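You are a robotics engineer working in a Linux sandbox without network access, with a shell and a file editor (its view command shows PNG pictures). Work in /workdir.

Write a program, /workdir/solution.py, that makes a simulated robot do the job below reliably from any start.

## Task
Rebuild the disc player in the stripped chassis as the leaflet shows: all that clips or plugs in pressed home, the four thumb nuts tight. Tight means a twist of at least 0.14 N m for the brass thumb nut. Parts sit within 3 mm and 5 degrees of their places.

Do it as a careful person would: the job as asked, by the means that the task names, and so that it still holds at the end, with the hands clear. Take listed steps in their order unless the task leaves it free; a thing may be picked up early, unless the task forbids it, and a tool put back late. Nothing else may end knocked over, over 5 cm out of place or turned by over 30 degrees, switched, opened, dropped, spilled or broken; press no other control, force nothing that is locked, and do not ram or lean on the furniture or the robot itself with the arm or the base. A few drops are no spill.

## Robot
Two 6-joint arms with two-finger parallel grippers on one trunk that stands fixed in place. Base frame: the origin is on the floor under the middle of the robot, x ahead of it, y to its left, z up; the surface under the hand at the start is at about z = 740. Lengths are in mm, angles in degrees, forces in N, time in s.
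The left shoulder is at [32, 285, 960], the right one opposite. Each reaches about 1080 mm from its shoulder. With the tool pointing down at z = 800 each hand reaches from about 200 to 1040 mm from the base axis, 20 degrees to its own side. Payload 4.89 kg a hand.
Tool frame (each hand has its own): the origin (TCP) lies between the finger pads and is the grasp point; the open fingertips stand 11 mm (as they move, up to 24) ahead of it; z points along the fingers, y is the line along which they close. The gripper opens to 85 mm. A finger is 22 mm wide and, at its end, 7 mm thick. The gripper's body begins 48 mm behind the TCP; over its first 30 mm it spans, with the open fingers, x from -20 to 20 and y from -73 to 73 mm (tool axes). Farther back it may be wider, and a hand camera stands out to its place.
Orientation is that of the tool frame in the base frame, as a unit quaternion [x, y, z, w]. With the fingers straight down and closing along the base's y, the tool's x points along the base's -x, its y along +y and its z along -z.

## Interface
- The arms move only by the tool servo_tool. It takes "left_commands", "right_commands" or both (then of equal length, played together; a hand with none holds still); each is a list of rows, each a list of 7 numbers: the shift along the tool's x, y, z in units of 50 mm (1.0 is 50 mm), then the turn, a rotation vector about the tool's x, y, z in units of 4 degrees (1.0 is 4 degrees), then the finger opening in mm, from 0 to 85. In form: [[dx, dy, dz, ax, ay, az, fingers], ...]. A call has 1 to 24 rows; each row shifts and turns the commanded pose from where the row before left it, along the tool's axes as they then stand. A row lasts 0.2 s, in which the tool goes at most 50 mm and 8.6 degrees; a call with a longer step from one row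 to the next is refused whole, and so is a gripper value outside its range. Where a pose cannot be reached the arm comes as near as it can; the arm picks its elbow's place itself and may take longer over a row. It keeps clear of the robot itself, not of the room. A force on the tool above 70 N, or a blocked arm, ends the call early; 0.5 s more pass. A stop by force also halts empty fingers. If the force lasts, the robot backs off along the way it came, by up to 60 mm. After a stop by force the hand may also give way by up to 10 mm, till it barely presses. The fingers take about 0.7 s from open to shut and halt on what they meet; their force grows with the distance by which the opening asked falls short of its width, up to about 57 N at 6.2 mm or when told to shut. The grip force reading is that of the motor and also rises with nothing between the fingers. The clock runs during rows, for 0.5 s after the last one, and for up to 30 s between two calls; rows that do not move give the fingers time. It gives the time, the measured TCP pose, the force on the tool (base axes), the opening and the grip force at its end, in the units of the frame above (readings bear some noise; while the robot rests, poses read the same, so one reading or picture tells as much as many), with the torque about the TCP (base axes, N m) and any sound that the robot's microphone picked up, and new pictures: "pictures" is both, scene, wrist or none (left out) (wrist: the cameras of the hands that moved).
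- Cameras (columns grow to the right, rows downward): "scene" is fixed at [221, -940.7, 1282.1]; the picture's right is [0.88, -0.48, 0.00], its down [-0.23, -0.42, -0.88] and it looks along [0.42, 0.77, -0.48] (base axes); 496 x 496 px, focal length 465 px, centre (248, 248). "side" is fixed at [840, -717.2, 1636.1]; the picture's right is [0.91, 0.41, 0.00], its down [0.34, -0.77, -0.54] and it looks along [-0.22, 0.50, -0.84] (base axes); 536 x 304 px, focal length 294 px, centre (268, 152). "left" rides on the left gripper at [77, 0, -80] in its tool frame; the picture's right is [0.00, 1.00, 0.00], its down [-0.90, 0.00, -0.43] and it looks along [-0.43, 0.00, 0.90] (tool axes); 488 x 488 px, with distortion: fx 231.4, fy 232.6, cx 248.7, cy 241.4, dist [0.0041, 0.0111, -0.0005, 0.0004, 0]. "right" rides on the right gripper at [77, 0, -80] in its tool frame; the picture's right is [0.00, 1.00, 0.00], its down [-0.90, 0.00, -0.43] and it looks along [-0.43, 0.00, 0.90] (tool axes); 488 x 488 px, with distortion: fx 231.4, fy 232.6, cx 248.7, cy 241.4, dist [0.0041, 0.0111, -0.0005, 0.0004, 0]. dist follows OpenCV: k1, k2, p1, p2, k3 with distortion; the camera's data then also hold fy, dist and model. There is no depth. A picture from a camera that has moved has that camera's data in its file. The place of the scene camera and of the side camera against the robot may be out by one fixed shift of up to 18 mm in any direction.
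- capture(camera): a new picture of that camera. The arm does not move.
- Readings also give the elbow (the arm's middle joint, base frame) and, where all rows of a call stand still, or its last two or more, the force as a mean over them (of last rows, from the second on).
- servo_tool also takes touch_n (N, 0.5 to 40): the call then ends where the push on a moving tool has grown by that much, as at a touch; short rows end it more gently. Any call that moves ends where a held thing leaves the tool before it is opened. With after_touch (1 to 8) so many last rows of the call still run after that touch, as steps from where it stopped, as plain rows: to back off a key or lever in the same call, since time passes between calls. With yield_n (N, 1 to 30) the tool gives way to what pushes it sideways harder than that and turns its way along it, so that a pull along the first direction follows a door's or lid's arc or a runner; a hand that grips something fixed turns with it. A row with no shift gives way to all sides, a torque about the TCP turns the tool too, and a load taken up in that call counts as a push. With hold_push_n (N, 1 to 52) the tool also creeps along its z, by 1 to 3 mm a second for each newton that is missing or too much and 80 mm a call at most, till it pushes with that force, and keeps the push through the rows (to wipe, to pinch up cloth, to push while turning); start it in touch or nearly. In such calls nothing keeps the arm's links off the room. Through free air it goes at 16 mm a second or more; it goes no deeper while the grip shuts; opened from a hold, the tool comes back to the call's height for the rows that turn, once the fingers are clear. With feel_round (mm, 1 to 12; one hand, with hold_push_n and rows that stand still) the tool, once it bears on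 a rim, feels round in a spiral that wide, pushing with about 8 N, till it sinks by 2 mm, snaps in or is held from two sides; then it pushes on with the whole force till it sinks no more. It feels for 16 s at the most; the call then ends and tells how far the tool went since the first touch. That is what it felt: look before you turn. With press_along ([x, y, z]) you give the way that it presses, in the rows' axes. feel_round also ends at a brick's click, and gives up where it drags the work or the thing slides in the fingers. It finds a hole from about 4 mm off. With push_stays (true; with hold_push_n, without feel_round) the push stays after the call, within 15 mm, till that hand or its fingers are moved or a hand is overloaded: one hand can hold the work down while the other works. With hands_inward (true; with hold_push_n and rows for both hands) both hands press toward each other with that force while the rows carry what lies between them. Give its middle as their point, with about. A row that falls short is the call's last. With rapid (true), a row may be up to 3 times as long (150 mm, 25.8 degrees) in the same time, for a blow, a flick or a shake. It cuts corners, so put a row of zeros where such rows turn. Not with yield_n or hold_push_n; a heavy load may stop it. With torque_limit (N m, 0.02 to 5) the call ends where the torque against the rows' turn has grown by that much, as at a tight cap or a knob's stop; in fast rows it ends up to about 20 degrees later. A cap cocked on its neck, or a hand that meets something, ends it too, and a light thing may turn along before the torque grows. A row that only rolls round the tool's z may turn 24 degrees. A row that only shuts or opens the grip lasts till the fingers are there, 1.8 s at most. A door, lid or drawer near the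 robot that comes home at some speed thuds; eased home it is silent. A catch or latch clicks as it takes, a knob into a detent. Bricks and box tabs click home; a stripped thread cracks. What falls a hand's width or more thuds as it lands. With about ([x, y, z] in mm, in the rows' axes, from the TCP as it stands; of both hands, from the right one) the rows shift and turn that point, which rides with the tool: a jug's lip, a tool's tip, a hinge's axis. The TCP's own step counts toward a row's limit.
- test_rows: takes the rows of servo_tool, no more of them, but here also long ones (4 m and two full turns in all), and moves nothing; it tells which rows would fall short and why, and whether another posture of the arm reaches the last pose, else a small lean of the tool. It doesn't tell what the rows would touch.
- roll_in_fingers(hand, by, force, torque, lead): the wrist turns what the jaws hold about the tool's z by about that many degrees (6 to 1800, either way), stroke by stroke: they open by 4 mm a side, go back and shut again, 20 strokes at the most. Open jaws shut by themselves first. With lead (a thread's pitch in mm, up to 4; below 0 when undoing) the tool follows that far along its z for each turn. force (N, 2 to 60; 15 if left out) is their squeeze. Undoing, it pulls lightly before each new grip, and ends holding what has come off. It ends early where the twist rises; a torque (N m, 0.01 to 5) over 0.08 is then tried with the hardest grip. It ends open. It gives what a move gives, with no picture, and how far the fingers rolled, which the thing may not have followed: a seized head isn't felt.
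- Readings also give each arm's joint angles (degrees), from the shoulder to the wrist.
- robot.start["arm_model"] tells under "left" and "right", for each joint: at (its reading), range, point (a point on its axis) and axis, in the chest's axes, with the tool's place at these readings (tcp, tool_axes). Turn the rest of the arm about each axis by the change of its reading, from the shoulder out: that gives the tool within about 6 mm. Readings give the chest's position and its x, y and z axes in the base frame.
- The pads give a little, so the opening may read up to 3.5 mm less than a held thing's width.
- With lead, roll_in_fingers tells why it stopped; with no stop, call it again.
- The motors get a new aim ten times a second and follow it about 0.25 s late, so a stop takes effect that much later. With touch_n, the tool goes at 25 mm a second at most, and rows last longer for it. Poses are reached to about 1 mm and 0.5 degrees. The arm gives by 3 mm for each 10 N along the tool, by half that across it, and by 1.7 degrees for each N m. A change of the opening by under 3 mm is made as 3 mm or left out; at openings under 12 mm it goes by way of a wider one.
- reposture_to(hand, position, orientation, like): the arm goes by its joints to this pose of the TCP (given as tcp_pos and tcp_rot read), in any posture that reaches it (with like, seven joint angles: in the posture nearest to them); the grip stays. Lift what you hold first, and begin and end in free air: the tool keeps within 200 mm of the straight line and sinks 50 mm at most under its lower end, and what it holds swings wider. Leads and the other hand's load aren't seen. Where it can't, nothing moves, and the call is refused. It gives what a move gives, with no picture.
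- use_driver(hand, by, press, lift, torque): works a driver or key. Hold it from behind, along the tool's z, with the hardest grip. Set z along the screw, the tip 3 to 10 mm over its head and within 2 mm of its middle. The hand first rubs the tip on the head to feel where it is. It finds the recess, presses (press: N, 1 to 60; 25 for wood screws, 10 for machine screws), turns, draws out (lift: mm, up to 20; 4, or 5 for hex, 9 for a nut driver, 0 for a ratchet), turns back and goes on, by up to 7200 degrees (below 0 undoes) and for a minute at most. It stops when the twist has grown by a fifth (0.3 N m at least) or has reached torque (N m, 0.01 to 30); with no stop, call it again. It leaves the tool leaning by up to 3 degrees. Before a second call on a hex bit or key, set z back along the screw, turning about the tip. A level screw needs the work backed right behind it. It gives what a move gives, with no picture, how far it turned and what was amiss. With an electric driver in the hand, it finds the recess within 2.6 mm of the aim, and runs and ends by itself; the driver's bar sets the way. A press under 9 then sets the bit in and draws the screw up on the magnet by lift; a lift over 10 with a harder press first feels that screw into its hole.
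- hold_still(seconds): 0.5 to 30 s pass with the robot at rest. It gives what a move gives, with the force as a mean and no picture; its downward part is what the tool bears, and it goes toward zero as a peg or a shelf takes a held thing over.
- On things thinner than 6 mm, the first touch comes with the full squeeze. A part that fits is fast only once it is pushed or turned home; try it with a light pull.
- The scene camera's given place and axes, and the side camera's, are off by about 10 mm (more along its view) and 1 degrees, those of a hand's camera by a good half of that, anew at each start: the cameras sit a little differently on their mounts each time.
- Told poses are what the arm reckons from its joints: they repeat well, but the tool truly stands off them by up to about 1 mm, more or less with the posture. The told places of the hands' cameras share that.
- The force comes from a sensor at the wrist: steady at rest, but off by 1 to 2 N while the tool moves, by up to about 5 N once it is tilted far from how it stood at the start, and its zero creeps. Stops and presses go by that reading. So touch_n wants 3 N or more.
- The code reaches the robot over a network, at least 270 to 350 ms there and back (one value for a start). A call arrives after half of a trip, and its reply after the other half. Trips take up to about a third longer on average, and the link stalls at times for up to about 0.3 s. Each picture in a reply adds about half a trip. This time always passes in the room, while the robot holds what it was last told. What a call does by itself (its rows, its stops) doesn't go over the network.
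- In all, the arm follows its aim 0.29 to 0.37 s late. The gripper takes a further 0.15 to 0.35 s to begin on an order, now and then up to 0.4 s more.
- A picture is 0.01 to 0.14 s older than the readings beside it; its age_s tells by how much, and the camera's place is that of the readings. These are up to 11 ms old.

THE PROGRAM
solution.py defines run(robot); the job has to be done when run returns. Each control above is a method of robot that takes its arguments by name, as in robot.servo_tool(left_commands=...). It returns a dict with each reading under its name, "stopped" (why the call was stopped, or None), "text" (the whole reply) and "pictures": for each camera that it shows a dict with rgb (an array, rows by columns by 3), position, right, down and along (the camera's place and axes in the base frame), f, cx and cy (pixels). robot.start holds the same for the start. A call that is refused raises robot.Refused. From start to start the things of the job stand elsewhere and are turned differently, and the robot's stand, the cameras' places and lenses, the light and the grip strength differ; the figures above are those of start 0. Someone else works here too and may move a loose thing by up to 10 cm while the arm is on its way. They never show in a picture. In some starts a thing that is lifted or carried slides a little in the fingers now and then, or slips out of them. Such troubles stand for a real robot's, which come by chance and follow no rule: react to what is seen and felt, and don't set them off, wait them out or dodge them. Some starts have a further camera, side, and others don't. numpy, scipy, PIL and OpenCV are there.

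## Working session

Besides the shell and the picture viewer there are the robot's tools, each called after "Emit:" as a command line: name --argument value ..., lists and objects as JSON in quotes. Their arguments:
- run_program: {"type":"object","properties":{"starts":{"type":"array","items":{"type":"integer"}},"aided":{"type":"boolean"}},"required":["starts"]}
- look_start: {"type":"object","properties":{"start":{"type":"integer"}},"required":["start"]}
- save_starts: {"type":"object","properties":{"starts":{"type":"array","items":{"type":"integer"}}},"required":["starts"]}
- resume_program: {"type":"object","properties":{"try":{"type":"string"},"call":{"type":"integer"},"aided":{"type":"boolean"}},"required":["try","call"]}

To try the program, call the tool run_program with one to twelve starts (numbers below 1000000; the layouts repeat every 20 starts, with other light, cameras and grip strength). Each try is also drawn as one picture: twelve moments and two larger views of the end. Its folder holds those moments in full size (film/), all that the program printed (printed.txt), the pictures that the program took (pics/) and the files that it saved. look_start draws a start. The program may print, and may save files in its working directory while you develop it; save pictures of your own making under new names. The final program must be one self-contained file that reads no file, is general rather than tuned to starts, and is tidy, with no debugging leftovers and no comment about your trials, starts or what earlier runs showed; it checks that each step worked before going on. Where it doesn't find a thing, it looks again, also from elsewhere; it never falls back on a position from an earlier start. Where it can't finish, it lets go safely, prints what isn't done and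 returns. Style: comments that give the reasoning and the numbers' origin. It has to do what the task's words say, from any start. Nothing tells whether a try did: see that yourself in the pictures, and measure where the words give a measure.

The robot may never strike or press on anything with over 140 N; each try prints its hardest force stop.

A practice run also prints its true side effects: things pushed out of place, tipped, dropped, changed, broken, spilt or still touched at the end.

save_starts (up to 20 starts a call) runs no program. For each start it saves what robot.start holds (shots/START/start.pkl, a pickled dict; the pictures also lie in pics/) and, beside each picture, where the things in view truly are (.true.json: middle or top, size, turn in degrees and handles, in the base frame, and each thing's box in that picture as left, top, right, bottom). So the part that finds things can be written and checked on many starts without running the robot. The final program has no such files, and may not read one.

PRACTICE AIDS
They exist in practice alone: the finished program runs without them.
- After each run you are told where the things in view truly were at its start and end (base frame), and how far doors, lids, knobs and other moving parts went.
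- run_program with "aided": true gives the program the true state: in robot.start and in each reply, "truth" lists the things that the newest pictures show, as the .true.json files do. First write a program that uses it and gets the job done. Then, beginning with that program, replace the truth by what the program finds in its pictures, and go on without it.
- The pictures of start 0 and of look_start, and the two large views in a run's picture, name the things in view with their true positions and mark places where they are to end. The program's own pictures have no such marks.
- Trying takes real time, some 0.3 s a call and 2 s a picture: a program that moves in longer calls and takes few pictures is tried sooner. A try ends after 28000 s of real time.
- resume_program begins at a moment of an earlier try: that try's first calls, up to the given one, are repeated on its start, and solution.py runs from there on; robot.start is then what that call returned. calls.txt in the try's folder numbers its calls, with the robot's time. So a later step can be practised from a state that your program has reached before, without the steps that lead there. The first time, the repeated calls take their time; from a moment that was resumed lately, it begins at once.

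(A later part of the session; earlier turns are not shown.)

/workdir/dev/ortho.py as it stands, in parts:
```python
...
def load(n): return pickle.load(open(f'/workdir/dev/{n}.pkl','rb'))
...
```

```bash
cd /workdir && cat dev/lib0.py dev/dims.py dev/m1.py dev/m2.py dev/t_kin.py solution.py
```

```text
"""Development helpers: tracked commanded pose, logging of pictures."""
import numpy as np, cv2, pickle, os, time
from scipy.spatial.transform import Rotation as Rot
DOWN=np.diag([-1.,1,-1])
CAM=np.array([77.,0,-80])
def rx(a): return Rot.from_euler('x',a,degrees=True).as_matrix()
def ry(a): return Rot.from_euler('y',a,degrees=True).as_matrix()
def rz(a): return Rot.from_euler('z',a,degrees=True).as_matrix()
def tool(yaw,tilt=0): return rz(yaw)@ry(-tilt)@DOWN
def swing_twist(R):
    z=R[:,2]; ax=np.cross([0,0,-1.],z); s=np.linalg.norm(ax)
    sw=ax/s*np.arctan2(s,-z[2]) if s>1e-9 else np.zeros(3)
    Y=Rot.from_rotvec(-sw).as_matrix()@R@DOWN
    return sw,np.degrees(np.arctan2(Y[1,0],Y[0,0]))
class Arms:
    def __init__(s, robot):
        s.r=robot; s.last=robot.start; s.n=0
        s.cmd={h:s.pose(h) for h in('left','right')}
        s.g={h:min(85,s.last[h+'_opening']) for h in('left','right')}
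        os.makedirs('log',exist_ok=True)
    def pose(s,h):
        return np.array(s.last[h+'_tcp_pos'],float), Rot.from_quat(s.last[h+'_tcp_rot']).as_matrix()
    def rows(s,h,p1,R1,g,step=45,ang=8):
        p,R=s.cmd[h]
        s0,y0=swing_twist(R); s1,y1=swing_twist(R1)
        mid=lambda q: np.degrees(np.arctan2(q[1]-(420 if h=='left' else -420),q[0]-60))+(-12 if h=='left' else 12)
        y0=(y0-mid(p)+180)%360-180+mid(p); y1=(y1-mid(p1)+180)%360-180+mid(p1)
        n=int(max(1,np.ceil(np.linalg.norm(p1-p)/step),np.ceil((abs(y1-y0)+np.degrees(np.linalg.norm(s1-s0)))/ang)))
        out=[];Ra=R
        for i in range(1,n+1):
            Rb=Rot.from_rotvec(s0+(s1-s0)*i/n).as_matrix()@rz(y0+(y1-y0)*i/n)@DOWN
            out.append(list(Ra.T@(p1-p)/n/50)+list(np.degrees(Rot.from_matrix(Ra.T@Rb).as_rotvec())/4)+[g]); Ra=Rb
        return out
    def go(s,h,p1,R1=None,g=None,pictures='none',still=0,step=45,quiet=False,**k):
        p1=np.array(p1,float)
        if R1 is None: R1=s.cmd[h][1]
        if g is None: g=s.g[h]
        s.g[h]=g
        rows=s.rows(h,p1,R1,g,step)+[[0]*6+[g]]*still
        for i in range(0,len(rows),24):
            s.last=s.r.servo_tool(**{h+'_commands':rows[i:i+24]},pictures=pictures if i+24>=len(rows) else 'none',**k)
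            short='out of reach' in s.last['text']
            if short: print([l for l in s.last['text'].split('\n') if 'out of reach' in l])
            if s.last['stopped'] or short: break
        p,R=s.pose(h)
        s.cmd[h]=(p,R) if s.last['stopped'] or short else (p1,R1)
        if not quiet: print(h,'aim',np.round(p1,1),'err',np.round(p-p1,1),np.round(np.degrees(Rot.from_matrix(R@R1.T).as_rotvec()),2),'F',s.last[h+'_contact_force'],'g',s.last[h+'_opening'],s.last['stopped'] or '',s.last['t'])
        return s.last
    def save(s,tag,reply=None):
        pickle.dump(reply or s.last,open('log/%03d_%s.pkl'%(s.n,tag),'wb')); s.n+=1
    def shot(s,h,tag):
        r=s.r.capture(camera=h); r2=dict(s.last); r2.update(r); s.last=r2; s.save(tag); return r2
    def look(s,h,target,yaw,tilt,dist,off,tag,safe=None):
        """camera dist from target, target seen 'off' degrees from the tool axis toward the fingers"""
        R=tool(yaw,tilt); d=R@np.array([-np.sin(np.radians(off)),0,np.cos(np.radians(off))])
        p=np.array(target)-d*dist-R@CAM
        if safe is not None: p[2]=max(p[2],safe)
        s.go(h,p,R,still=2,pictures='wrist',quiet=True); s.save(tag)
"""Fit model dimensions to calibrated views (dev)."""
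import sys,pickle
exec(open('/workdir/src/a_geometry.py').read()); exec(open('/workdir/src/c_vision.py').read())
np.set_printoptions(precision=2,suppress=True,linewidth=170)
class E0: mount=np.eye(4)
def views(n,keys):
    D=pickle.load(open(f'/workdir/dev/{n}.pkl','rb'));out=[]
    for k,v in D.items():
        if any(s in k for s in keys):
            w=View(dict(f=v['K'][0,0],fy=v['K'][1,1],cx=v['K'][0,2],cy=v['K'][1,2],dist=v['dist'],rgb=v['rgb'],position=v['p'],right=v['R'][:,0],down=v['R'][:,1],along=v['R'][:,2]),E0,85);w.name=k;w.fix=np.eye(4);out.append(w)
    return out
FING=[(Solid(mirrored(box('d',(-45,45),(38,150),(-10,135)))),inverse(pose((77,0,-80),np.array([[0,1,0],[-.903,0,-.43],[-.43,0,.903]]).T))@shift(0,0,-120))]
FING=[(Solid(mirrored(box('d',(-16,16),(38,80),(-90,16)))+box('d',(-40,40),(-40,40),(-150,-55))),FING[0][1]@shift(0,0,120))]
def fitdims(fn,P,T,V,fixed=(),scale=(3,3,.3,.2,.2,2),sd=1.5,spacing=1.5,free=0.25):
    P=dict(P);P0=dict(P);keys=[k for k in P if k not in fixed];nk=len(keys);nv=len(V)
    mk=lambda P:Solid(fn(type('P',(),P)))
    for v in V: v.fix=np.eye(4)
    scale=np.array(scale,float);tot=np.zeros(6+nk+6*nv)
    for it,(reach,width) in enumerate([(14,0),(6,2.5),(5,2),(4,1.5),(4,1.2),(3,1),(3,.8),(3,.7),(3,.7)]):
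        S=mk(P);sets=[];sl=[]
        S2=[mk({**P,k:P[k]+0.01}) for k in keys]
        for i,v in enumerate(V):
            e=Edges(v,S,inverse(v.camera)@T@v.fix,FING,reach,spacing)
            if not len(e): continue
            J=np.zeros((len(e),len(tot)));J[:,:6]=e.slope;J[:,6+nk+6*i:12+nk+6*i]=e.slope
            d=np.array([np.abs(Solid([p]).distance(e.points))+0.01*np.sort(np.where(Solid([p]).round[0],0,np.abs(np.abs(e.points-(p[2]+p[3])/2)-(p[3]-p[2])/2)),axis=1)[:,1] for p in S.pieces]).argmin(0)
            f=(e.points-S.low[d])/(S.high[d]-S.low[d])
            for j,s2 in enumerate(S2): J[:,6+j]=((s2.low[d]+f*(s2.high[d]-s2.low[d])-e.points)*e.slope[:,:3]).sum(1)/0.01
            sets.append(e);sl.append(J)
        sc=np.r_[scale,[sd]*nk,np.tile([free]*3+[free/5]*3,nv)]
        if it==0: st=np.r_[best_step(sets,[j[:,:6] for j in sl],scale,np.zeros(6)),np.zeros(nk+6*nv)]
        else: st=refine_step(sets,sl,sc,-tot,np.zeros(len(tot)),width)
        tot+=st;T=T@twist(st[:6])
        for j,k in enumerate(keys): P[k]+=st[6+j]
        for i,v in enumerate(V): v.fix=v.fix@twist(st[6+nk+6*i:12+nk+6*i])
    print({k:round(float(x),2) for k,x in P.items()},'pose',step_of(T))
    return mk(P),T,P
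def draw(v,S,T,k=3,size=None,gain=1.5,hid=None):
    e=Edges(v,S,inverse(v.camera)@T@getattr(v,'fix',np.eye(4)),FING if hid is None else hid,2,1.0)
    if not len(e): return np.zeros((10,10,3),np.uint8)
    lo=np.maximum(e.pixels.min(0)-8,0).astype(int);hi=np.minimum(e.pixels.max(0)+8,487).astype(int)
    if size: k=size/(hi-lo).max()
    im=cv2.resize(np.ascontiguousarray(v.rgb[lo[1]:hi[1],lo[0]:hi[0],::-1]),None,fx=k,fy=k,interpolation=cv2.INTER_CUBIC);im=(255*(im/255.)**(1/gain)).astype(np.uint8)
    for p in (e.pixels-lo+.5)*k-.5: cv2.circle(im,tuple(np.rint(p*8).astype(int).tolist()),6,(255,0,255),-1,cv2.LINE_AA,3)
    return np.ascontiguousarray(im[::-1,::-1])
from ortho import pack
from dims import *
ims=[]
def dec(p): return (box('green',across(p.L),across(p.W),(0,1.6))+mirrored(sum((spot('pad',(x,p.hy),p.pd,1.6)+spot('dark',(x,p.hy),p.hd,1.6) for x in(p.h1,p.h2)),[]))
  +rod('navy',(p.cx,p.cy),p.cd,(1.6,p.ch))+spot('metal',(p.cx,p.cy),p.td,p.ch)+box('dark',(p.c0,p.c1),across(p.cw),(1.6,p.cz))
  +mirrored(rod('white',(p.px,p.py),p.sd,(1.6,p.sz))+rod('white',(p.px,p.py),p.gd,(p.sz,p.gz)))
  +box('dark',(p.s0,p.s1),(p.sy-p.sw/2,p.sy+p.sw/2),(1.6,p.sh))+box('dark',(p.r0,p.r1),across(p.rw),(1.6,p.rh)))
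V=views('v3',['dec']);S,T,P=fitdims(dec,dict(L=130,W=88,hy=37.5,h1=-58.5,h2=38.5,pd=9,hd=4.3,cx=0,cy=0,cd=18,ch=28,td=15,c0=-52,c1=-26,cw=26,cz=4,px=-39,py=21.5,sd=7,sz=4.5,gd=3.5,gz=11,s0=-11,s1=25,sy=-32,sw=7,sh=8,r0=50,r1=63,rw=62,rh=16),shift(546.5,-337,748),V,scale=(2,2,1.5,.3,.3,1))
ims+=[draw(V[i],S,T,size=450) for i in(1,5)]
def mains(p): return (box('brown',across(p.L),across(p.W),(0,1.6))+mirrored(sum((spot('pad',(x,p.hy),p.pd,1.6)+spot('dark',(x,p.hy),p.hd,1.6) for x in(p.h1,p.h2)),[]))
  +box('yellow',(p.t0,p.t1),across(p.tw),(1.6,p.th))+box('dark',(p.k0,p.k1),across(p.tw+.6),(1.6,p.th+.3))+rod('dark',(p.cx,0),p.cd,(1.6,p.ch))+spot('metal',(p.cx,0),p.td,p.ch)
  +mirrored(box('metal',(p.fx-p.fw/2,p.fx+p.fw/2),(p.f0,p.f1),(1.6,p.fh))))
V=views('v4l',['mains']);S,T,P=fitdims(mains,dict(L=130,W=68,hy=27,h1=-58,h2=44,pd=9,hd=4.3,t0=-9,t1=18,tw=25,th=27.6,k0=0,k1=9.5,cx=47,cd=18,ch=22,td=15,fx=-40,fw=9,f0=9,f1=15.5,fh=14),shift(784,365,748)@turn(Z,90),V,scale=(2,2,1.5,.3,.3,1))
ims+=[draw(V[i],S,T,size=450) for i in(5,7)]
def drive(p): return (box('dark',across(p.L),across(p.L),(0,p.t))+mirrored(mirrored(spot('hole',(p.h,p.h),p.hd,p.t)),0)+rod('dark',(0,0),p.md,(p.t,p.m1))+rod('dark',(0,0),p.td,(p.m1,p.m2))+rod('gold',(0,0),p.gd,(p.m2,p.gz))
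  +rod('white',(p.wx,p.wy),p.wd,(p.t,p.wz))+box('metal',(p.s0,p.s1),across(p.sw),(p.t,p.sz))+box('grey',(-p.L/2,p.b1),across(p.bw),(p.t,p.bz))
  +mirrored(rod('dark',(0,p.py),p.pd,(p.t,p.pz))+rod('dark',(0,p.py),p.qd,(p.pz,p.qz))))
V=views('v4l',['drive']);S,T,P=fitdims(drive,dict(L=136,t=5,h=56.5,hd=6,md=22,m1=17,td=28,m2=19,gd=14,gz=23,wx=-34,wy=30,wd=27,wz=7,s0=26,s1=52,sw=26,sz=12,b1=-64.5,bw=76,bz=10,py=61,pd=9,pz=24,qd=3.5,qz=30),shift(647,360,748),V,scale=(2,2,1.5,.3,.3,1))
ims+=[draw(V[i],S,T,size=450) for i in(1,3)]
def sw(p): return (mirrored(box('dark',(p.g/2,p.t/2),across(p.w),(0,p.h)),0)+box('dark',across(p.t),across(p.n),(0,p.h))+box('dark',(p.b0,-p.t/2),across(p.bw),(p.z0,p.bh))+box('red',(p.t/2,p.r1),across(p.rw),(p.r0,p.rz)))
V=views('v4l',['switch']);S,T,P=fitdims(sw,dict(g=3.5,t=10,w=38,h=28,n=30,b0=-21,bw=24,z0=0.1,bh=23,r1=7,rw=16,r0=7,rz=21),shift(860,472,748)@turn(Z,165+90)@shift(7,0,0),V,scale=(2,2,1,.3,.3,3),spacing=1)
ims+=[draw(V[i],S,T,size=300) for i in(0,5,11)]
pack(ims,'/workdir/view/a.png',1820)
from dims import *
ims=[]
def dec(p): return (box('green',across(p.L),across(p.W),(0,1.6))+mirrored(sum((spot('pad',(x,p.hy),p.pd,1.6)+spot('dark',(x,p.hy),p.hd,1.6) for x in(p.h1,p.h2)),[]))
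  +rod('navy',(p.cx,p.cy),p.cd,(1.6,p.ch))+spot('metal',(p.cx,p.cy),p.td,p.ch)+box('dark',(p.c0,p.c1),(p.c2,p.c3),(1.6,p.cz))
  +sum((rod('white',(p.px,y),p.sd,(1.6,p.sz))+rod('white',(p.px,y),p.gd,(p.sz,p.gz)) for y in(p.p1,p.p2)),[])
  +box('dark',(p.s0,p.s1),(p.sy-p.sw/2,p.sy+p.sw/2),(1.6,p.sh))+box('dark',(p.r0,p.r1),(p.r2,p.r3),(1.6,p.rh)))
V=views('v3',['dec']);S,T,P=fitdims(dec,dict(L=130,W=88,hy=37,h1=-58,h2=38,pd=9,hd=4.5,cx=0,cy=0,cd=19,ch=28,td=15,c0=-51,c1=-26,c2=-11,c3=15,cz=4,px=-39,p1=24,p2=-20,sd=7,sz=4.5,gd=3.5,gz=11,s0=-12,s1=25,sy=-31.5,sw=7.5,sh=9,r0=51,r1=64,r2=-28,r3=36,rh=16),shift(546.7,-336.4,748.8),V,fixed=('L','W'),scale=(2,2,2,.3,.3,1))
ims+=[draw(V[i],S,T,size=400) for i in(1,)]
def ch(p):
  s=box('steel',(p.x0,p.x1),across(p.W),(p.f0,p.f))+mirrored(box('steel',(p.x0,p.x1),(p.W/2-p.t,p.W/2),(p.f,p.H)))
  s+=box('steel',(p.x1-p.t,p.x1),(-p.W/2,p.n0),(p.f,p.H))+box('steel',(p.x1-p.t,p.x1),(p.n1,p.W/2),(p.f,p.H))+box('steel',(p.x1-p.t,p.x1),(p.n0,p.n1),(p.f,p.nz))
  for x,y in [(p.dx0,p.dy0),(p.dx0,p.dy1),(p.dx1,p.dy0),(p.dx1,p.dy1),(p.mx0,p.my0),(p.mx0,p.my1),(p.mx1,p.my0),(p.mx1,p.my1)]:
    s+=rod('white',(x,y),p.sd,(p.f,p.sz))+rod('white',(x,y),p.gd,(p.sz,p.gz))
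  for x in(p.ux0,p.ux1):
    for y in(p.uy0,p.uy1): s+=rod('metal',(x,y),p.ud,(p.f,p.uz))
  for y,k in((p.gy0,1),(p.gy1,-1)):
    s+=box('dark',(p.gx-p.gw/2,p.gx-p.gs/2),(y-k*p.gl,y),(p.f,p.gh))+box('dark',(p.gx+p.gs/2,p.gx+p.gw/2),(y-k*p.gl,y),(p.f,p.gh))+box('dark',(p.gx-p.gw/2,p.gx+p.gw/2),(y,y+k*p.gb),(p.f,p.gh))
  s+=mirrored(box('steel',(p.a0,p.a1),(p.ay,p.W/2-p.t),(p.f,p.ah))+box('steel',(p.a2,p.a3),(p.ay,p.W/2-p.t),(p.f,p.ah)))
  return s
V=views('v5',['chas','notch','slot','guide','stud'])
P=dict(x0=-100,x1=100,W=361,f0=8,f=11,t=2.5,H=59,n0=118,n1=149,nz=31,dx0=-47,dx1=49,dy0=-90,dy1=-164,mx0=-47,mx1=54,my0=110,my1=164,sd=8,sz=19,gd=3.5,gz=25,ux0=-49,ux1=63,uy0=-50,uy1=62,ud=5,uz=41,gy0=-62,gy1=-165,gx=-70,gw=10,gs=2.6,gl=7,gb=2.5,gh=35,a0=-99,a1=-96.5,a2=-85,a3=-82.5,ay=170,ah=44)
S,T,P=fitdims(ch,P,shift(577,-75,748),V,fixed=('H',),scale=(1,1,1,.2,.2,.2),sd=3,spacing=1.5)
ims+=[draw(V[i],S,T,k=1.45) for i in(0,2,5,7,13,19)]
pack(ims,'/workdir/view/a.png',1900)
import pickle,glob,numpy as np
from scipy.spatial.transform import Rotation as Rot
np.set_printoptions(precision=2,suppress=True,linewidth=170)
s=pickle.load(open('shots/0/start.pkl','rb'))
def fk(m,q):
    R=np.eye(3);t=np.zeros(3);pts=[];axs=[]
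    for i in range(7):
        p=np.array(m['point'][i]);a=np.array(m['axis'][i])
        pts.append(R@p+t);axs.append(R@a)
        Q=Rot.from_rotvec(a*np.radians(q[i]-m['at'][i])).as_matrix()
        t=t+R@(p-Q@p);R=R@Q
    return R@m['tcp']+t,R@np.array(m['tool_axes']).T,pts,axs
for f in sorted(glob.glob('runs/003_start0/log/*'))[::2]:
    r=pickle.load(open(f,'rb'));h='left' if 'left' in r['pictures'] else 'right'
    p,R,pts,axs=fk(s['arm_model'][h],r[h+'_joint angles'])
    Rm=Rot.from_quat(r[h+'_tcp_rot']).as_matrix();c=r['pictures'][h]
    Rc=np.array([c['right'],c['down'],c['along']]).T
    print(h,p+[0,0,960]-r[h+'_tcp_pos'],np.degrees(Rot.from_matrix(R@Rm.T).as_rotvec()),Rm.T@(c['position']-r[h+'_tcp_pos']),np.degrees(Rot.from_matrix(Rm.T@Rc).as_rotvec()),r[h+'_joint angles'])
for h in('left','right'):
    print(np.array(fk(s['arm_model'][h],[0,0,0,90,90,90,0])[2]),np.array(fk(s['arm_model'][h],[0,0,0,90,90,90,0])[3]),fk(s['arm_model'][h],[0,0,0,90,90,90,0])[:2])
import sys; sys.path.insert(0,'/workdir/dev')
from lib0 import *
def run(robot):
    a=Arms(robot); t0=time.time()
    C=np.array([577,-75,748.])
    def orbit(h,c,name,views,safe):
        for yaw,tilt,d in views:
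            a.look(h,c,yaw,tilt,d,8 if tilt==0 else 25,name,safe=safe)
        a.go(h,np.r_[a.cmd[h][0][:2],safe+30],quiet=True)
    a.go('left',[480,330,1000],tool(0))
    h='right'
    a.go('right',[560,-300,900],tool(0))
    for y in(-130,0,130):
        for x in(-55,45):
            a.look(h,C+[x,y,15],0,0,140,8,'chas',safe=830)
    orbit(h,C+[95,135,45],'notch',[(0,15,130),(30,15,130)],830)
    orbit(h,C+[-90,172,35],'slotL',[(90,0,100),(90,25,120),(40,25,120)],830)
    orbit(h,C+[-80,-172,35],'slotR',[(-90,0,100),(-90,25,120),(-40,25,120),(0,0,100),(0,25,120),(-130,20,120)],830)
    orbit(h,C+[-70,-65,25],'guide',[(-90,0,110),(0,25,120),(70,25,120),(70,0,110)],830)
    orbit(h,C+[-45,55,20],'stud',[(60,25,130),(0,35,130)],830)
    a.go('right',[700,-400,880],tool(0))
    orbit(h,[794,-505,755],'display',[(-58,0,115),(-58,30,125),(32,0,115),(32,30,125),(-148,0,115),(-148,30,125)],800)
    orbit(h,[655,-438,754],'tuner',[(-103,0,95),(-103,35,115),(-13,35,115),(77,35,115),(-13,0,95)],800)
    orbit(h,[669,-324,758],'cooler',[(-65,0,100),(-65,35,120),(-5,0,100)],805)
    orbit(h,[780,-400,755],'bridge',[(-60,0,130),(-60,30,135),(-130,0,130),(-130,25,135)],805)
    print([t for t in a.last['truth']][-3:])
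    orbit(h,[424,-496,746],'nut',[(-60,0,90),(-60,45,118)],775)
    # the left gripper seen by the right camera
    a.go('right',[520,-250,1000],tool(0))
    a.go('left',[560,130,960],tool(0))
    for yaw in(90,0):
        for g in(85,30,5):
            a.go('left',[560,130,960],tool(yaw),g=g,still=5); 
            a.look('right',[560,130,1010],90,45,300,10,'grip')
    print(time.time()-t0)
```

```bash
cd /workdir && cat dev/sheet.py dev/ortho.py; ls runs/005_start0/log runs/004_start16/log | tr '\n' ' '; cd dev; python -c "
import pickle
for n in ['v3','v4l','v4r','v5']:
    print(n,list(pickle.load(open(n+'.pkl','rb')).keys()))
"
```

```text
import pickle,glob,cv2,numpy as np,sys
def load(f):
    r=pickle.load(open(f,'rb'))
    for c in('left','right'):
        if c in r['pictures']: return r,c,r['pictures'][c]
def sheet(pats,out,cols=4,crop=(0,0,488,330),k=1.0,gain=1.0,rot=True):
    ims=[]
    for pat in pats:
      for f in sorted(glob.glob(pat)):
        r,c,p=load(f); im=p['rgb'][crop[1]:crop[3],crop[0]:crop[2],::-1]
        if rot: im=im[::-1,::-1]
        im=cv2.resize(np.ascontiguousarray(im),None,fx=k,fy=k,interpolation=cv2.INTER_CUBIC)
        im=(255*(im/255.)**(1/gain)).astype(np.uint8)
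        cv2.putText(im,f.split('/')[-1][:-4],(3,14),0,0.5,(0,255,255),1)
        ims.append(im)
    while len(ims)%cols: ims.append(ims[0]*0)
    cv2.imwrite(out,np.vstack([np.hstack(ims[i:i+cols]) for i in range(0,len(ims),cols)]))
if __name__=='__main__':
    import argparse
    ap=argparse.ArgumentParser();ap.add_argument('pats',nargs='+');ap.add_argument('-c',type=int,default=4);ap.add_argument('-k',type=float,default=1);ap.add_argument('-g',type=float,default=1)
    ap.add_argument('-b',default='0,0,488,330');ap.add_argument('-o',default='view/a.png');ap.add_argument('-n',action='store_true')
    a=ap.parse_args(); sheet(a.pats,a.o,a.c,tuple(map(int,a.b.split(','))),a.k,a.g,not a.n)
import pickle,numpy as np,cv2
from scipy.spatial.transform import Rotation as Rot
def load(n): return pickle.load(open(f'/workdir/dev/{n}.pkl','rb'))
def proj(v,X):
    q=(X-v['p'])@v['R']; x=q[...,0]/q[...,2];y=q[...,1]/q[...,2];r=x*x+y*y;k=v['dist'];s=1+k[0]*r+k[1]*r*r
    return np.stack([v['K'][0,0]*(x*s+2*k[2]*x*y+k[3]*(r+2*x*x))+v['K'][0,2],v['K'][1,1]*(y*s+k[2]*(r+2*y*y)+2*k[3]*x*y)+v['K'][1,2]],-1)
def plane(v,o,ex,ey,rx,ry,s=5,grid=10,gain=1.4,label=''):
    """picture right = ex, up = ey"""
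    a=np.arange(rx[0],rx[1],1/s);b=np.arange(ry[1],ry[0],-1/s)
    X=np.array(o,float)+a[None,:,None]*np.array(ex,float)+b[:,None,None]*np.array(ey,float)
    m=proj(v,X).astype(np.float32)
    im=cv2.remap(np.ascontiguousarray(v['rgb'][...,::-1]),m[...,0],m[...,1],cv2.INTER_CUBIC); im=(255*(im/255.)**(1/gain)).astype(np.uint8); o2=im.copy()
    for g in np.arange(np.ceil(rx[0]/grid)*grid,rx[1],grid):
        u=int(round((g-rx[0])*s)); cv2.line(o2,(u,0),(u,len(b)),(255,0,255),1); cv2.putText(im,'%d'%g,(u+1,10),0,0.33,(0,0,255),1); cv2.putText(o2,'%d'%g,(u+1,10),0,0.33,(0,0,255),1)
    for g in np.arange(np.ceil(ry[0]/grid)*grid,ry[1],grid):
        u=int(round((ry[1]-g)*s)); cv2.line(o2,(0,u),(len(a),u),(255,0,255),1); cv2.putText(im,'%d'%g,(0,u-2),0,0.33,(0,0,255),1); cv2.putText(o2,'%d'%g,(0,u-2),0,0.33,(0,0,255),1)
    im=cv2.addWeighted(im,0.7,o2,0.3,0); cv2.putText(im,label,(25,len(b)-5),0,0.5,(0,255,255),1); return im
def pack(ims,out,W=1800):
    x=y=h=0;pos=[]
    for im in ims:
        if x+im.shape[1]>W: x=0;y+=h+4;h=0
        pos.append((x,y));x+=im.shape[1]+4;h=max(h,im.shape[0])
    o=np.zeros((y+h,W,3),np.uint8)
    for im,(x,y) in zip(ims,pos): o[y:y+im.shape[0],x:x+im.shape[1]]=im
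    cv2.imwrite(out,o)
def ax(yaw): 
    a=np.radians(yaw); return np.array([np.cos(a),np.sin(a),0]),np.array([-np.sin(a),np.cos(a),0])
runs/004_start16/log: 000_drive.pkl 001_drive.pkl 002_drive.pkl 003_drive.pkl 004_drive.pkl 005_drive.pkl 006_drive.pkl 007_drive.pkl 008_mains.pkl 009_mains.pkl 010_mains.pkl 011_mains.pkl 012_mains.pkl 013_mains.pkl 014_mains.pkl 015_mains.pkl 016_switch.pkl 017_switch.pkl 018_switch.pkl 019_switch.pkl 020_switch.pkl 021_switch.pkl 022_switch.pkl 023_switch.pkl 024_switch.pkl 025_switch.pkl 026_switch.pkl 027_switch.pkl 029_fuse.pkl 030_damper.pkl 031_damper.pkl 032_cooler.pkl 033_cooler.pkl 034_cooler.pkl 035_cooler.pkl 036_cooler.pkl 037_cooler.pkl 038_tuner.pkl 039_tuner.pkl 040_tuner.pkl 041_tuner.pkl 042_tuner.pkl 043_tuner.pkl 044_display.pkl 045_display.pkl 046_display.pkl 047_display.pkl 048_display.pkl 049_display.pkl 050_nut.pkl 051_nut.pkl 052_over.pkl  runs/005_start0/log: 000_chas.pkl 001_chas.pkl 002_chas.pkl 003_chas.pkl 004_chas.pkl 005_chas.pkl 006_notch.pkl 007_notch.pkl 008_slotL.pkl 009_slotL.pkl 010_slotL.pkl 011_slotR.pkl 012_slotR.pkl 013_slotR.pkl 014_slotR.pkl 015_slotR.pkl 016_slotR.pkl 017_guide.pkl 018_guide.pkl 019_guide.pkl 020_guide.pkl 021_stud.pkl 022_stud.pkl 023_display.pkl 024_display.pkl 025_display.pkl 026_display.pkl 027_display.pkl 028_display.pkl 029_tuner.pkl 030_tuner.pkl 031_tuner.pkl 032_tuner.pkl 033_tuner.pkl 034_cooler.pkl 035_cooler.pkl 036_cooler.pkl 037_bridge.pkl 038_bridge.pkl 039_bridge.pkl 040_bridge.pkl 041_nut.pkl 042_nut.pkl 043_grip.pkl 044_grip.pkl 045_grip.pkl 046_grip.pkl 047_grip.pkl 048_grip.pkl v3 ['021_dec', '022_dec', '023_dec', '024_dec', '025_dec', '026_dec', '027_dec']
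v4l ['000_drive', '001_drive', '002_drive', '003_drive', '004_drive', '005_drive', '006_drive', '007_drive', '008_mains', '009_mains', '010_mains', '011_mains', '012_mains', '013_mains', '014_mains', '015_mains', '016_switch', '017_switch', '018_switch', '019_switch', '020_switch', '021_switch', '022_switch', '023_switch', '024_switch', '025_switch', '026_switch', '027_switch', '029_fuse', '030_damper', '031_damper']
v4r ['032_cooler', '033_cooler', '034_cooler', '035_cooler', '036_cooler', '037_cooler', '038_tuner', '039_tuner', '040_tuner', '041_tuner', '042_tuner', '043_tuner', '044_display', '045_display', '046_display', '047_display', '048_display', '049_display', '050_nut', '051_nut', '052_over']
v5 ['000_chas', '001_chas', '002_chas', '003_chas', '004_chas', '005_chas', '006_notch', '007_notch', '008_slotL', '009_slotL', '010_slotL', '011_slotR', '012_slotR', '013_slotR', '014_slotR', '015_slotR', '016_slotR', '017_guide', '018_guide', '019_guide', '020_guide', '021_stud', '022_stud', '023_display', '024_display', '025_display', '026_display', '027_display', '028_display', '029_tuner', '030_tuner', '031_tuner', '032_tuner', '033_tuner', '034_cooler', '035_cooler', '036_cooler', '037_bridge', '038_bridge', '039_bridge', '040_bridge', '041_nut', '042_nut']
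```

View /workdir/start0/pics/000_scene.png

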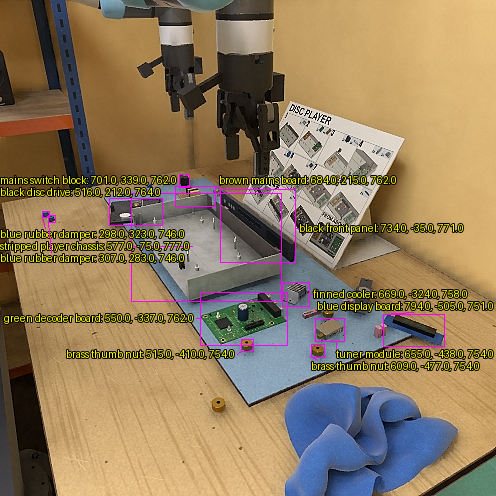

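```bash
cd /workdir && python dev/sheet.py 'runs/005_start0/log/*display*' 'runs/004_start16/log/*display*' -c 4 -k 1.0 -g 1.4 -b 20,20,468,330 -o view/a.png; python dev/sheet.py 'runs/005_start0/log/*tuner*' 'runs/004_start16/log/*tuner*' -c 4 -k 2.0 -g 1.3 -b 130,70,360,310 -o view/b.png
```

```text
(no output)
```

View /workdir/view/a.png

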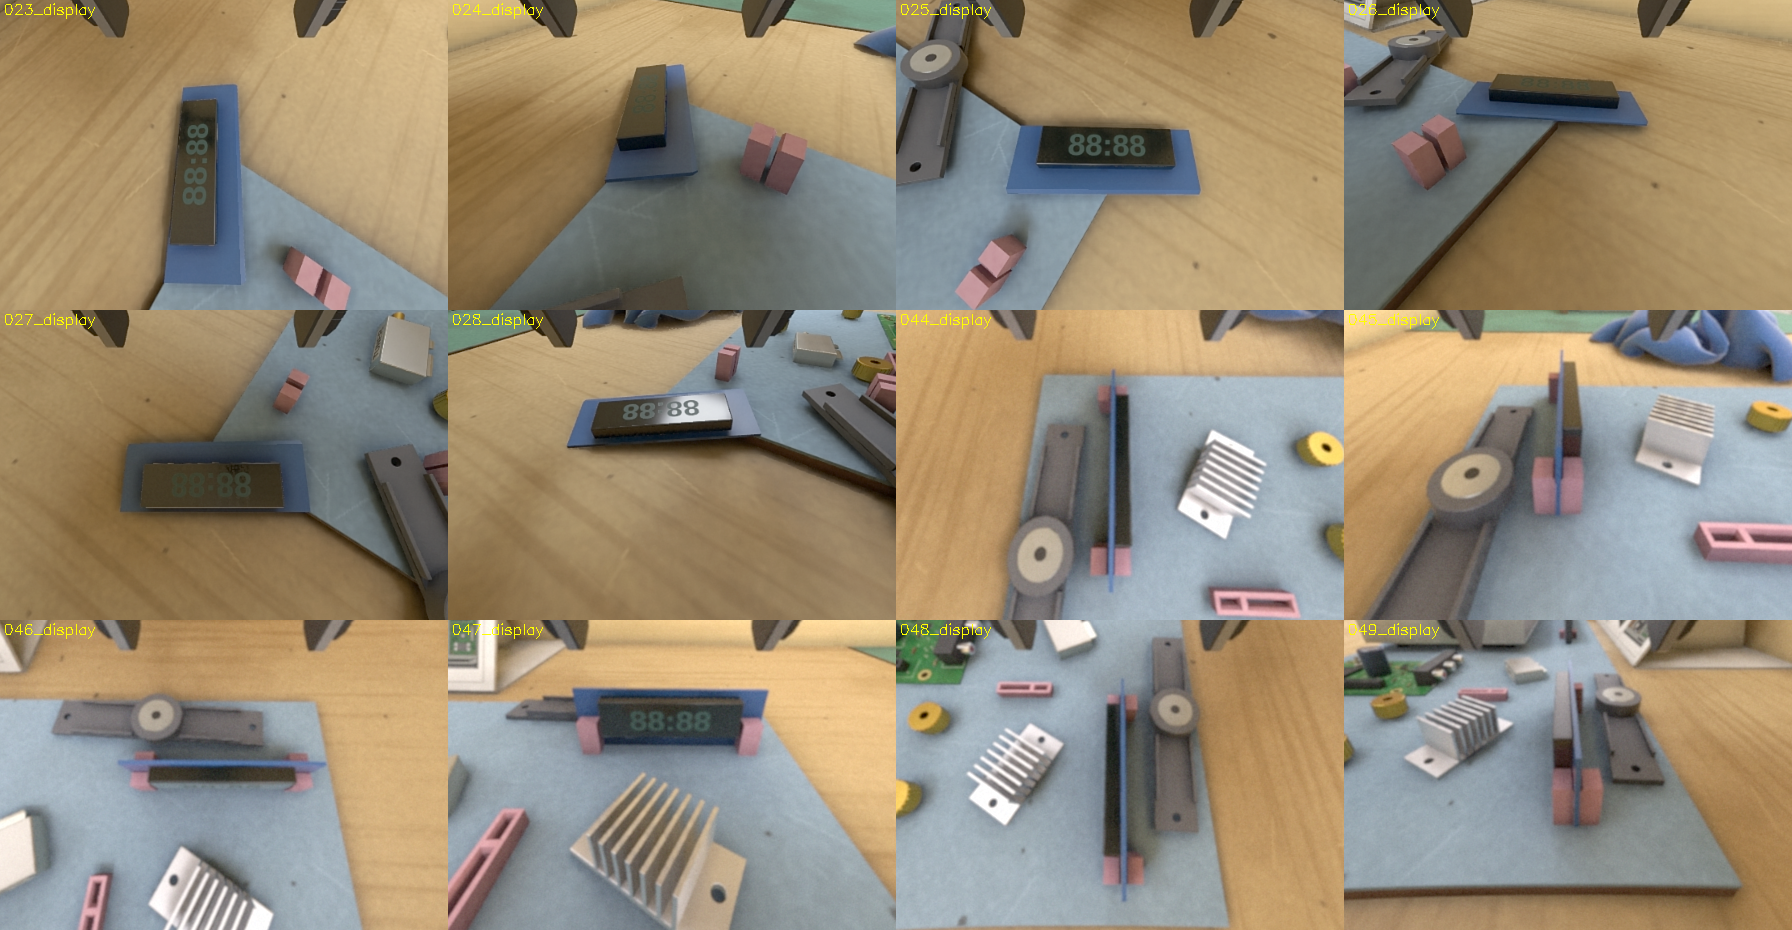

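View /workdir/view/b.png

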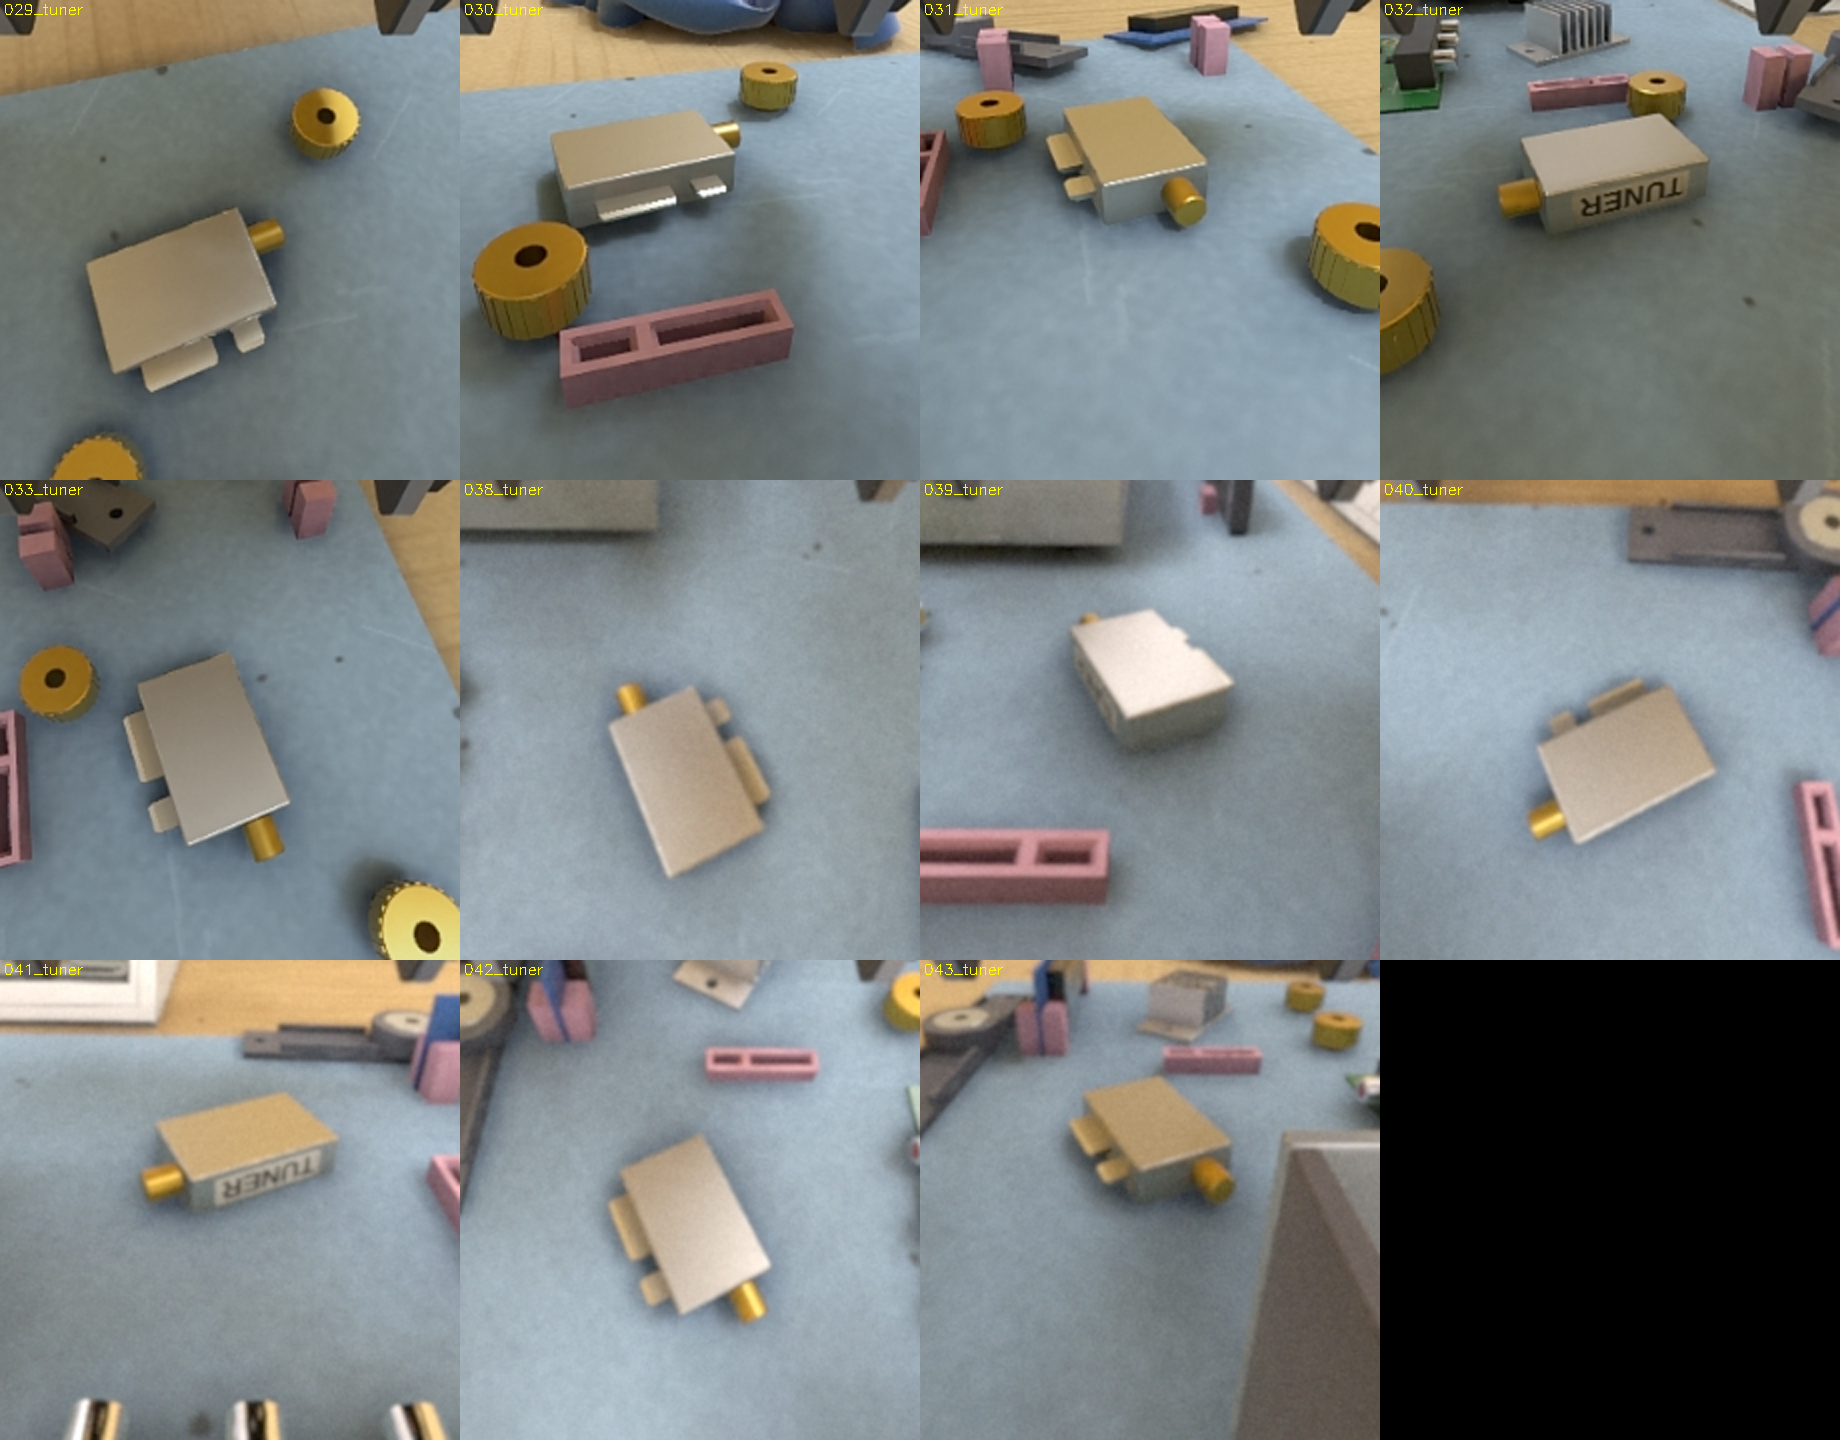

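```bash
cd /workdir && python - <<'E'
import json
for s in (0,16):
    seen={}
    import glob
    for f in glob.glob(f'shots/{s}/pics/*.true.json'):
        d=json.load(open(f))
        for t in (d if isinstance(d,list) else d.get('things',d)):
            seen[str(t.get('name'))+str(t.get('middle'))]=t
    for k,t in seen.items(): print(s,{a:b for a,b in t.items() if a!='box'})
E
python dev/sheet.py 'runs/005_start0/log/*bridge*' 'runs/005_start0/log/*cooler*' 'runs/005_start0/log/*nut*' 'runs/004_start16/log/*nut*' 'runs/004_start16/log/*fuse*' 'runs/004_start16/log/*damper*' -c 4 -k 1.4 -g 1.3 -b 80,40,410,300 -o view/a.png
```

```text
0 {'name': 'stripped player chassis', 'centre': [577.0, -75.0, 777.0], 'size': [361.0, 200.0, 59.0], 'yaw': -90.0, 'tilt': 0, 'foot_top_z': [748.0, 807.0]}
0 {'name': 'mains switch block', 'centre': [701.0, 339.0, 762.0], 'size': [38.0, 28.0, 28.0], 'yaw': 77.0, 'tilt': 0, 'foot_top_z': [748.0, 776.0]}
0 {'name': 'blue rubber damper', 'centre': [602.0, 374.0, 747.0], 'size': [16.0, 16.0, 12.0], 'yaw': -180.0, 'tilt': 90, 'foot_top_z': [737.0, 758.0]}
0 {'name': 'black disc drive', 'centre': [516.0, 212.0, 764.0], 'size': [136.0, 136.0, 32.0], 'yaw': -16.0, 'tilt': 0, 'foot_top_z': [748.0, 780.0]}
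0 {'name': 'blue display board', 'centre': [794.0, -505.0, 751.0], 'size': [100.0, 10.0, 36.0], 'yaw': -58.0, 'tilt': 97, 'foot_top_z': [740.0, 762.0]}
0 {'name': 'black front panel', 'centre': [734.0, -35.0, 771.0], 'size': [355.0, 10.0, 46.0], 'yaw': -90.0, 'tilt': 0, 'foot_top_z': [748.0, 794.0]}
0 {'name': 'brown mains board', 'centre': [684.0, 215.0, 762.0], 'size': [68.0, 130.0, 28.0], 'yaw': 0.0, 'tilt': 0, 'foot_top_z': [748.0, 776.0]}
0 {'name': 'green decoder board', 'centre': [550.0, -337.0, 762.0], 'size': [88.0, 136.0, 28.0], 'yaw': -90.0, 'tilt': 0, 'foot_top_z': [748.0, 776.0]}
0 {'name': 'white ceramic fuse', 'centre': [808.0, 297.0, 743.0], 'size': [32.0, 6.0, 6.0], 'yaw': -143.0, 'tilt': 135, 'foot_top_z': [739.0, 747.0]}
0 {'name': 'finned cooler', 'centre': [669.0, -324.0, 758.0], 'size': [54.0, 28.0, 21.0], 'yaw': 25.0, 'tilt': 0, 'foot_top_z': [748.0, 769.0]}
0 {'name': 'tuner module', 'centre': [655.0, -438.0, 754.0], 'size': [12.0, 51.0, 33.0], 'yaw': 167.0, 'tilt': 90, 'foot_top_z': [748.0, 760.0]}
0 {'name': 'brass thumb nut', 'centre': [609.0, -477.0, 754.0], 'size': [19.0, 19.0, 13.0], 'yaw': 46.0, 'tilt': 0, 'foot_top_z': [748.0, 761.0]}
16 {'name': 'stripped player chassis', 'centre': [677.0, 75.0, 777.0], 'size': [361.0, 200.0, 59.0], 'yaw': -90.0, 'tilt': 0, 'foot_top_z': [748.0, 807.0]}
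16 {'name': 'mains switch block', 'centre': [860.0, 472.0, 762.0], 'size': [38.0, 28.0, 28.0], 'yaw': 165.0, 'tilt': 0, 'foot_top_z': [748.0, 776.0]}
16 {'name': 'blue rubber damper', 'centre': [694.0, 508.0, 754.0], 'size': [16.0, 16.0, 12.0], 'yaw': 145.0, 'tilt': 0, 'foot_top_z': [748.0, 760.0]}
16 {'name': 'black disc drive', 'centre': [647.0, 360.0, 764.0], 'size': [136.0, 136.0, 32.0], 'yaw': -90.0, 'tilt': 0, 'foot_top_z': [748.0, 780.0]}
16 {'name': 'blue display board', 'centre': [826.0, -297.0, 766.0], 'size': [100.0, 10.0, 36.0], 'yaw': -90.0, 'tilt': 1, 'foot_top_z': [748.0, 784.0]}
16 {'name': 'black front panel', 'centre': [834.0, 115.0, 771.0], 'size': [355.0, 10.0, 46.0], 'yaw': -90.0, 'tilt': 0, 'foot_top_z': [748.0, 794.0]}
16 {'name': 'brown mains board', 'centre': [784.0, 365.0, 762.0], 'size': [68.0, 130.0, 28.0], 'yaw': 0.0, 'tilt': 0, 'foot_top_z': [748.0, 776.0]}
16 {'name': 'green decoder board', 'centre': [650.0, -187.0, 762.0], 'size': [88.0, 136.0, 28.0], 'yaw': -90.0, 'tilt': 0, 'foot_top_z': [748.0, 776.0]}
16 {'name': 'white ceramic fuse', 'centre': [896.0, 290.0, 743.0], 'size': [32.0, 6.0, 6.0], 'yaw': -142.0, 'tilt': 68, 'foot_top_z': [739.0, 747.0]}
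16 {'name': 'finned cooler', 'centre': [767.0, -292.0, 758.0], 'size': [54.0, 28.0, 21.0], 'yaw': -120.0, 'tilt': 0, 'foot_top_z': [748.0, 769.0]}
16 {'name': 'tuner module', 'centre': [787.0, -179.0, 754.0], 'size': [12.0, 51.0, 33.0], 'yaw': 102.0, 'tilt': 90, 'foot_top_z': [748.0, 760.0]}
16 {'name': 'brass thumb nut', 'centre': [554.0, -319.0, 749.0], 'size': [19.0, 19.0, 13.0], 'yaw': 160.0, 'tilt': 44, 'foot_top_z': [736.0, 762.0]}
```

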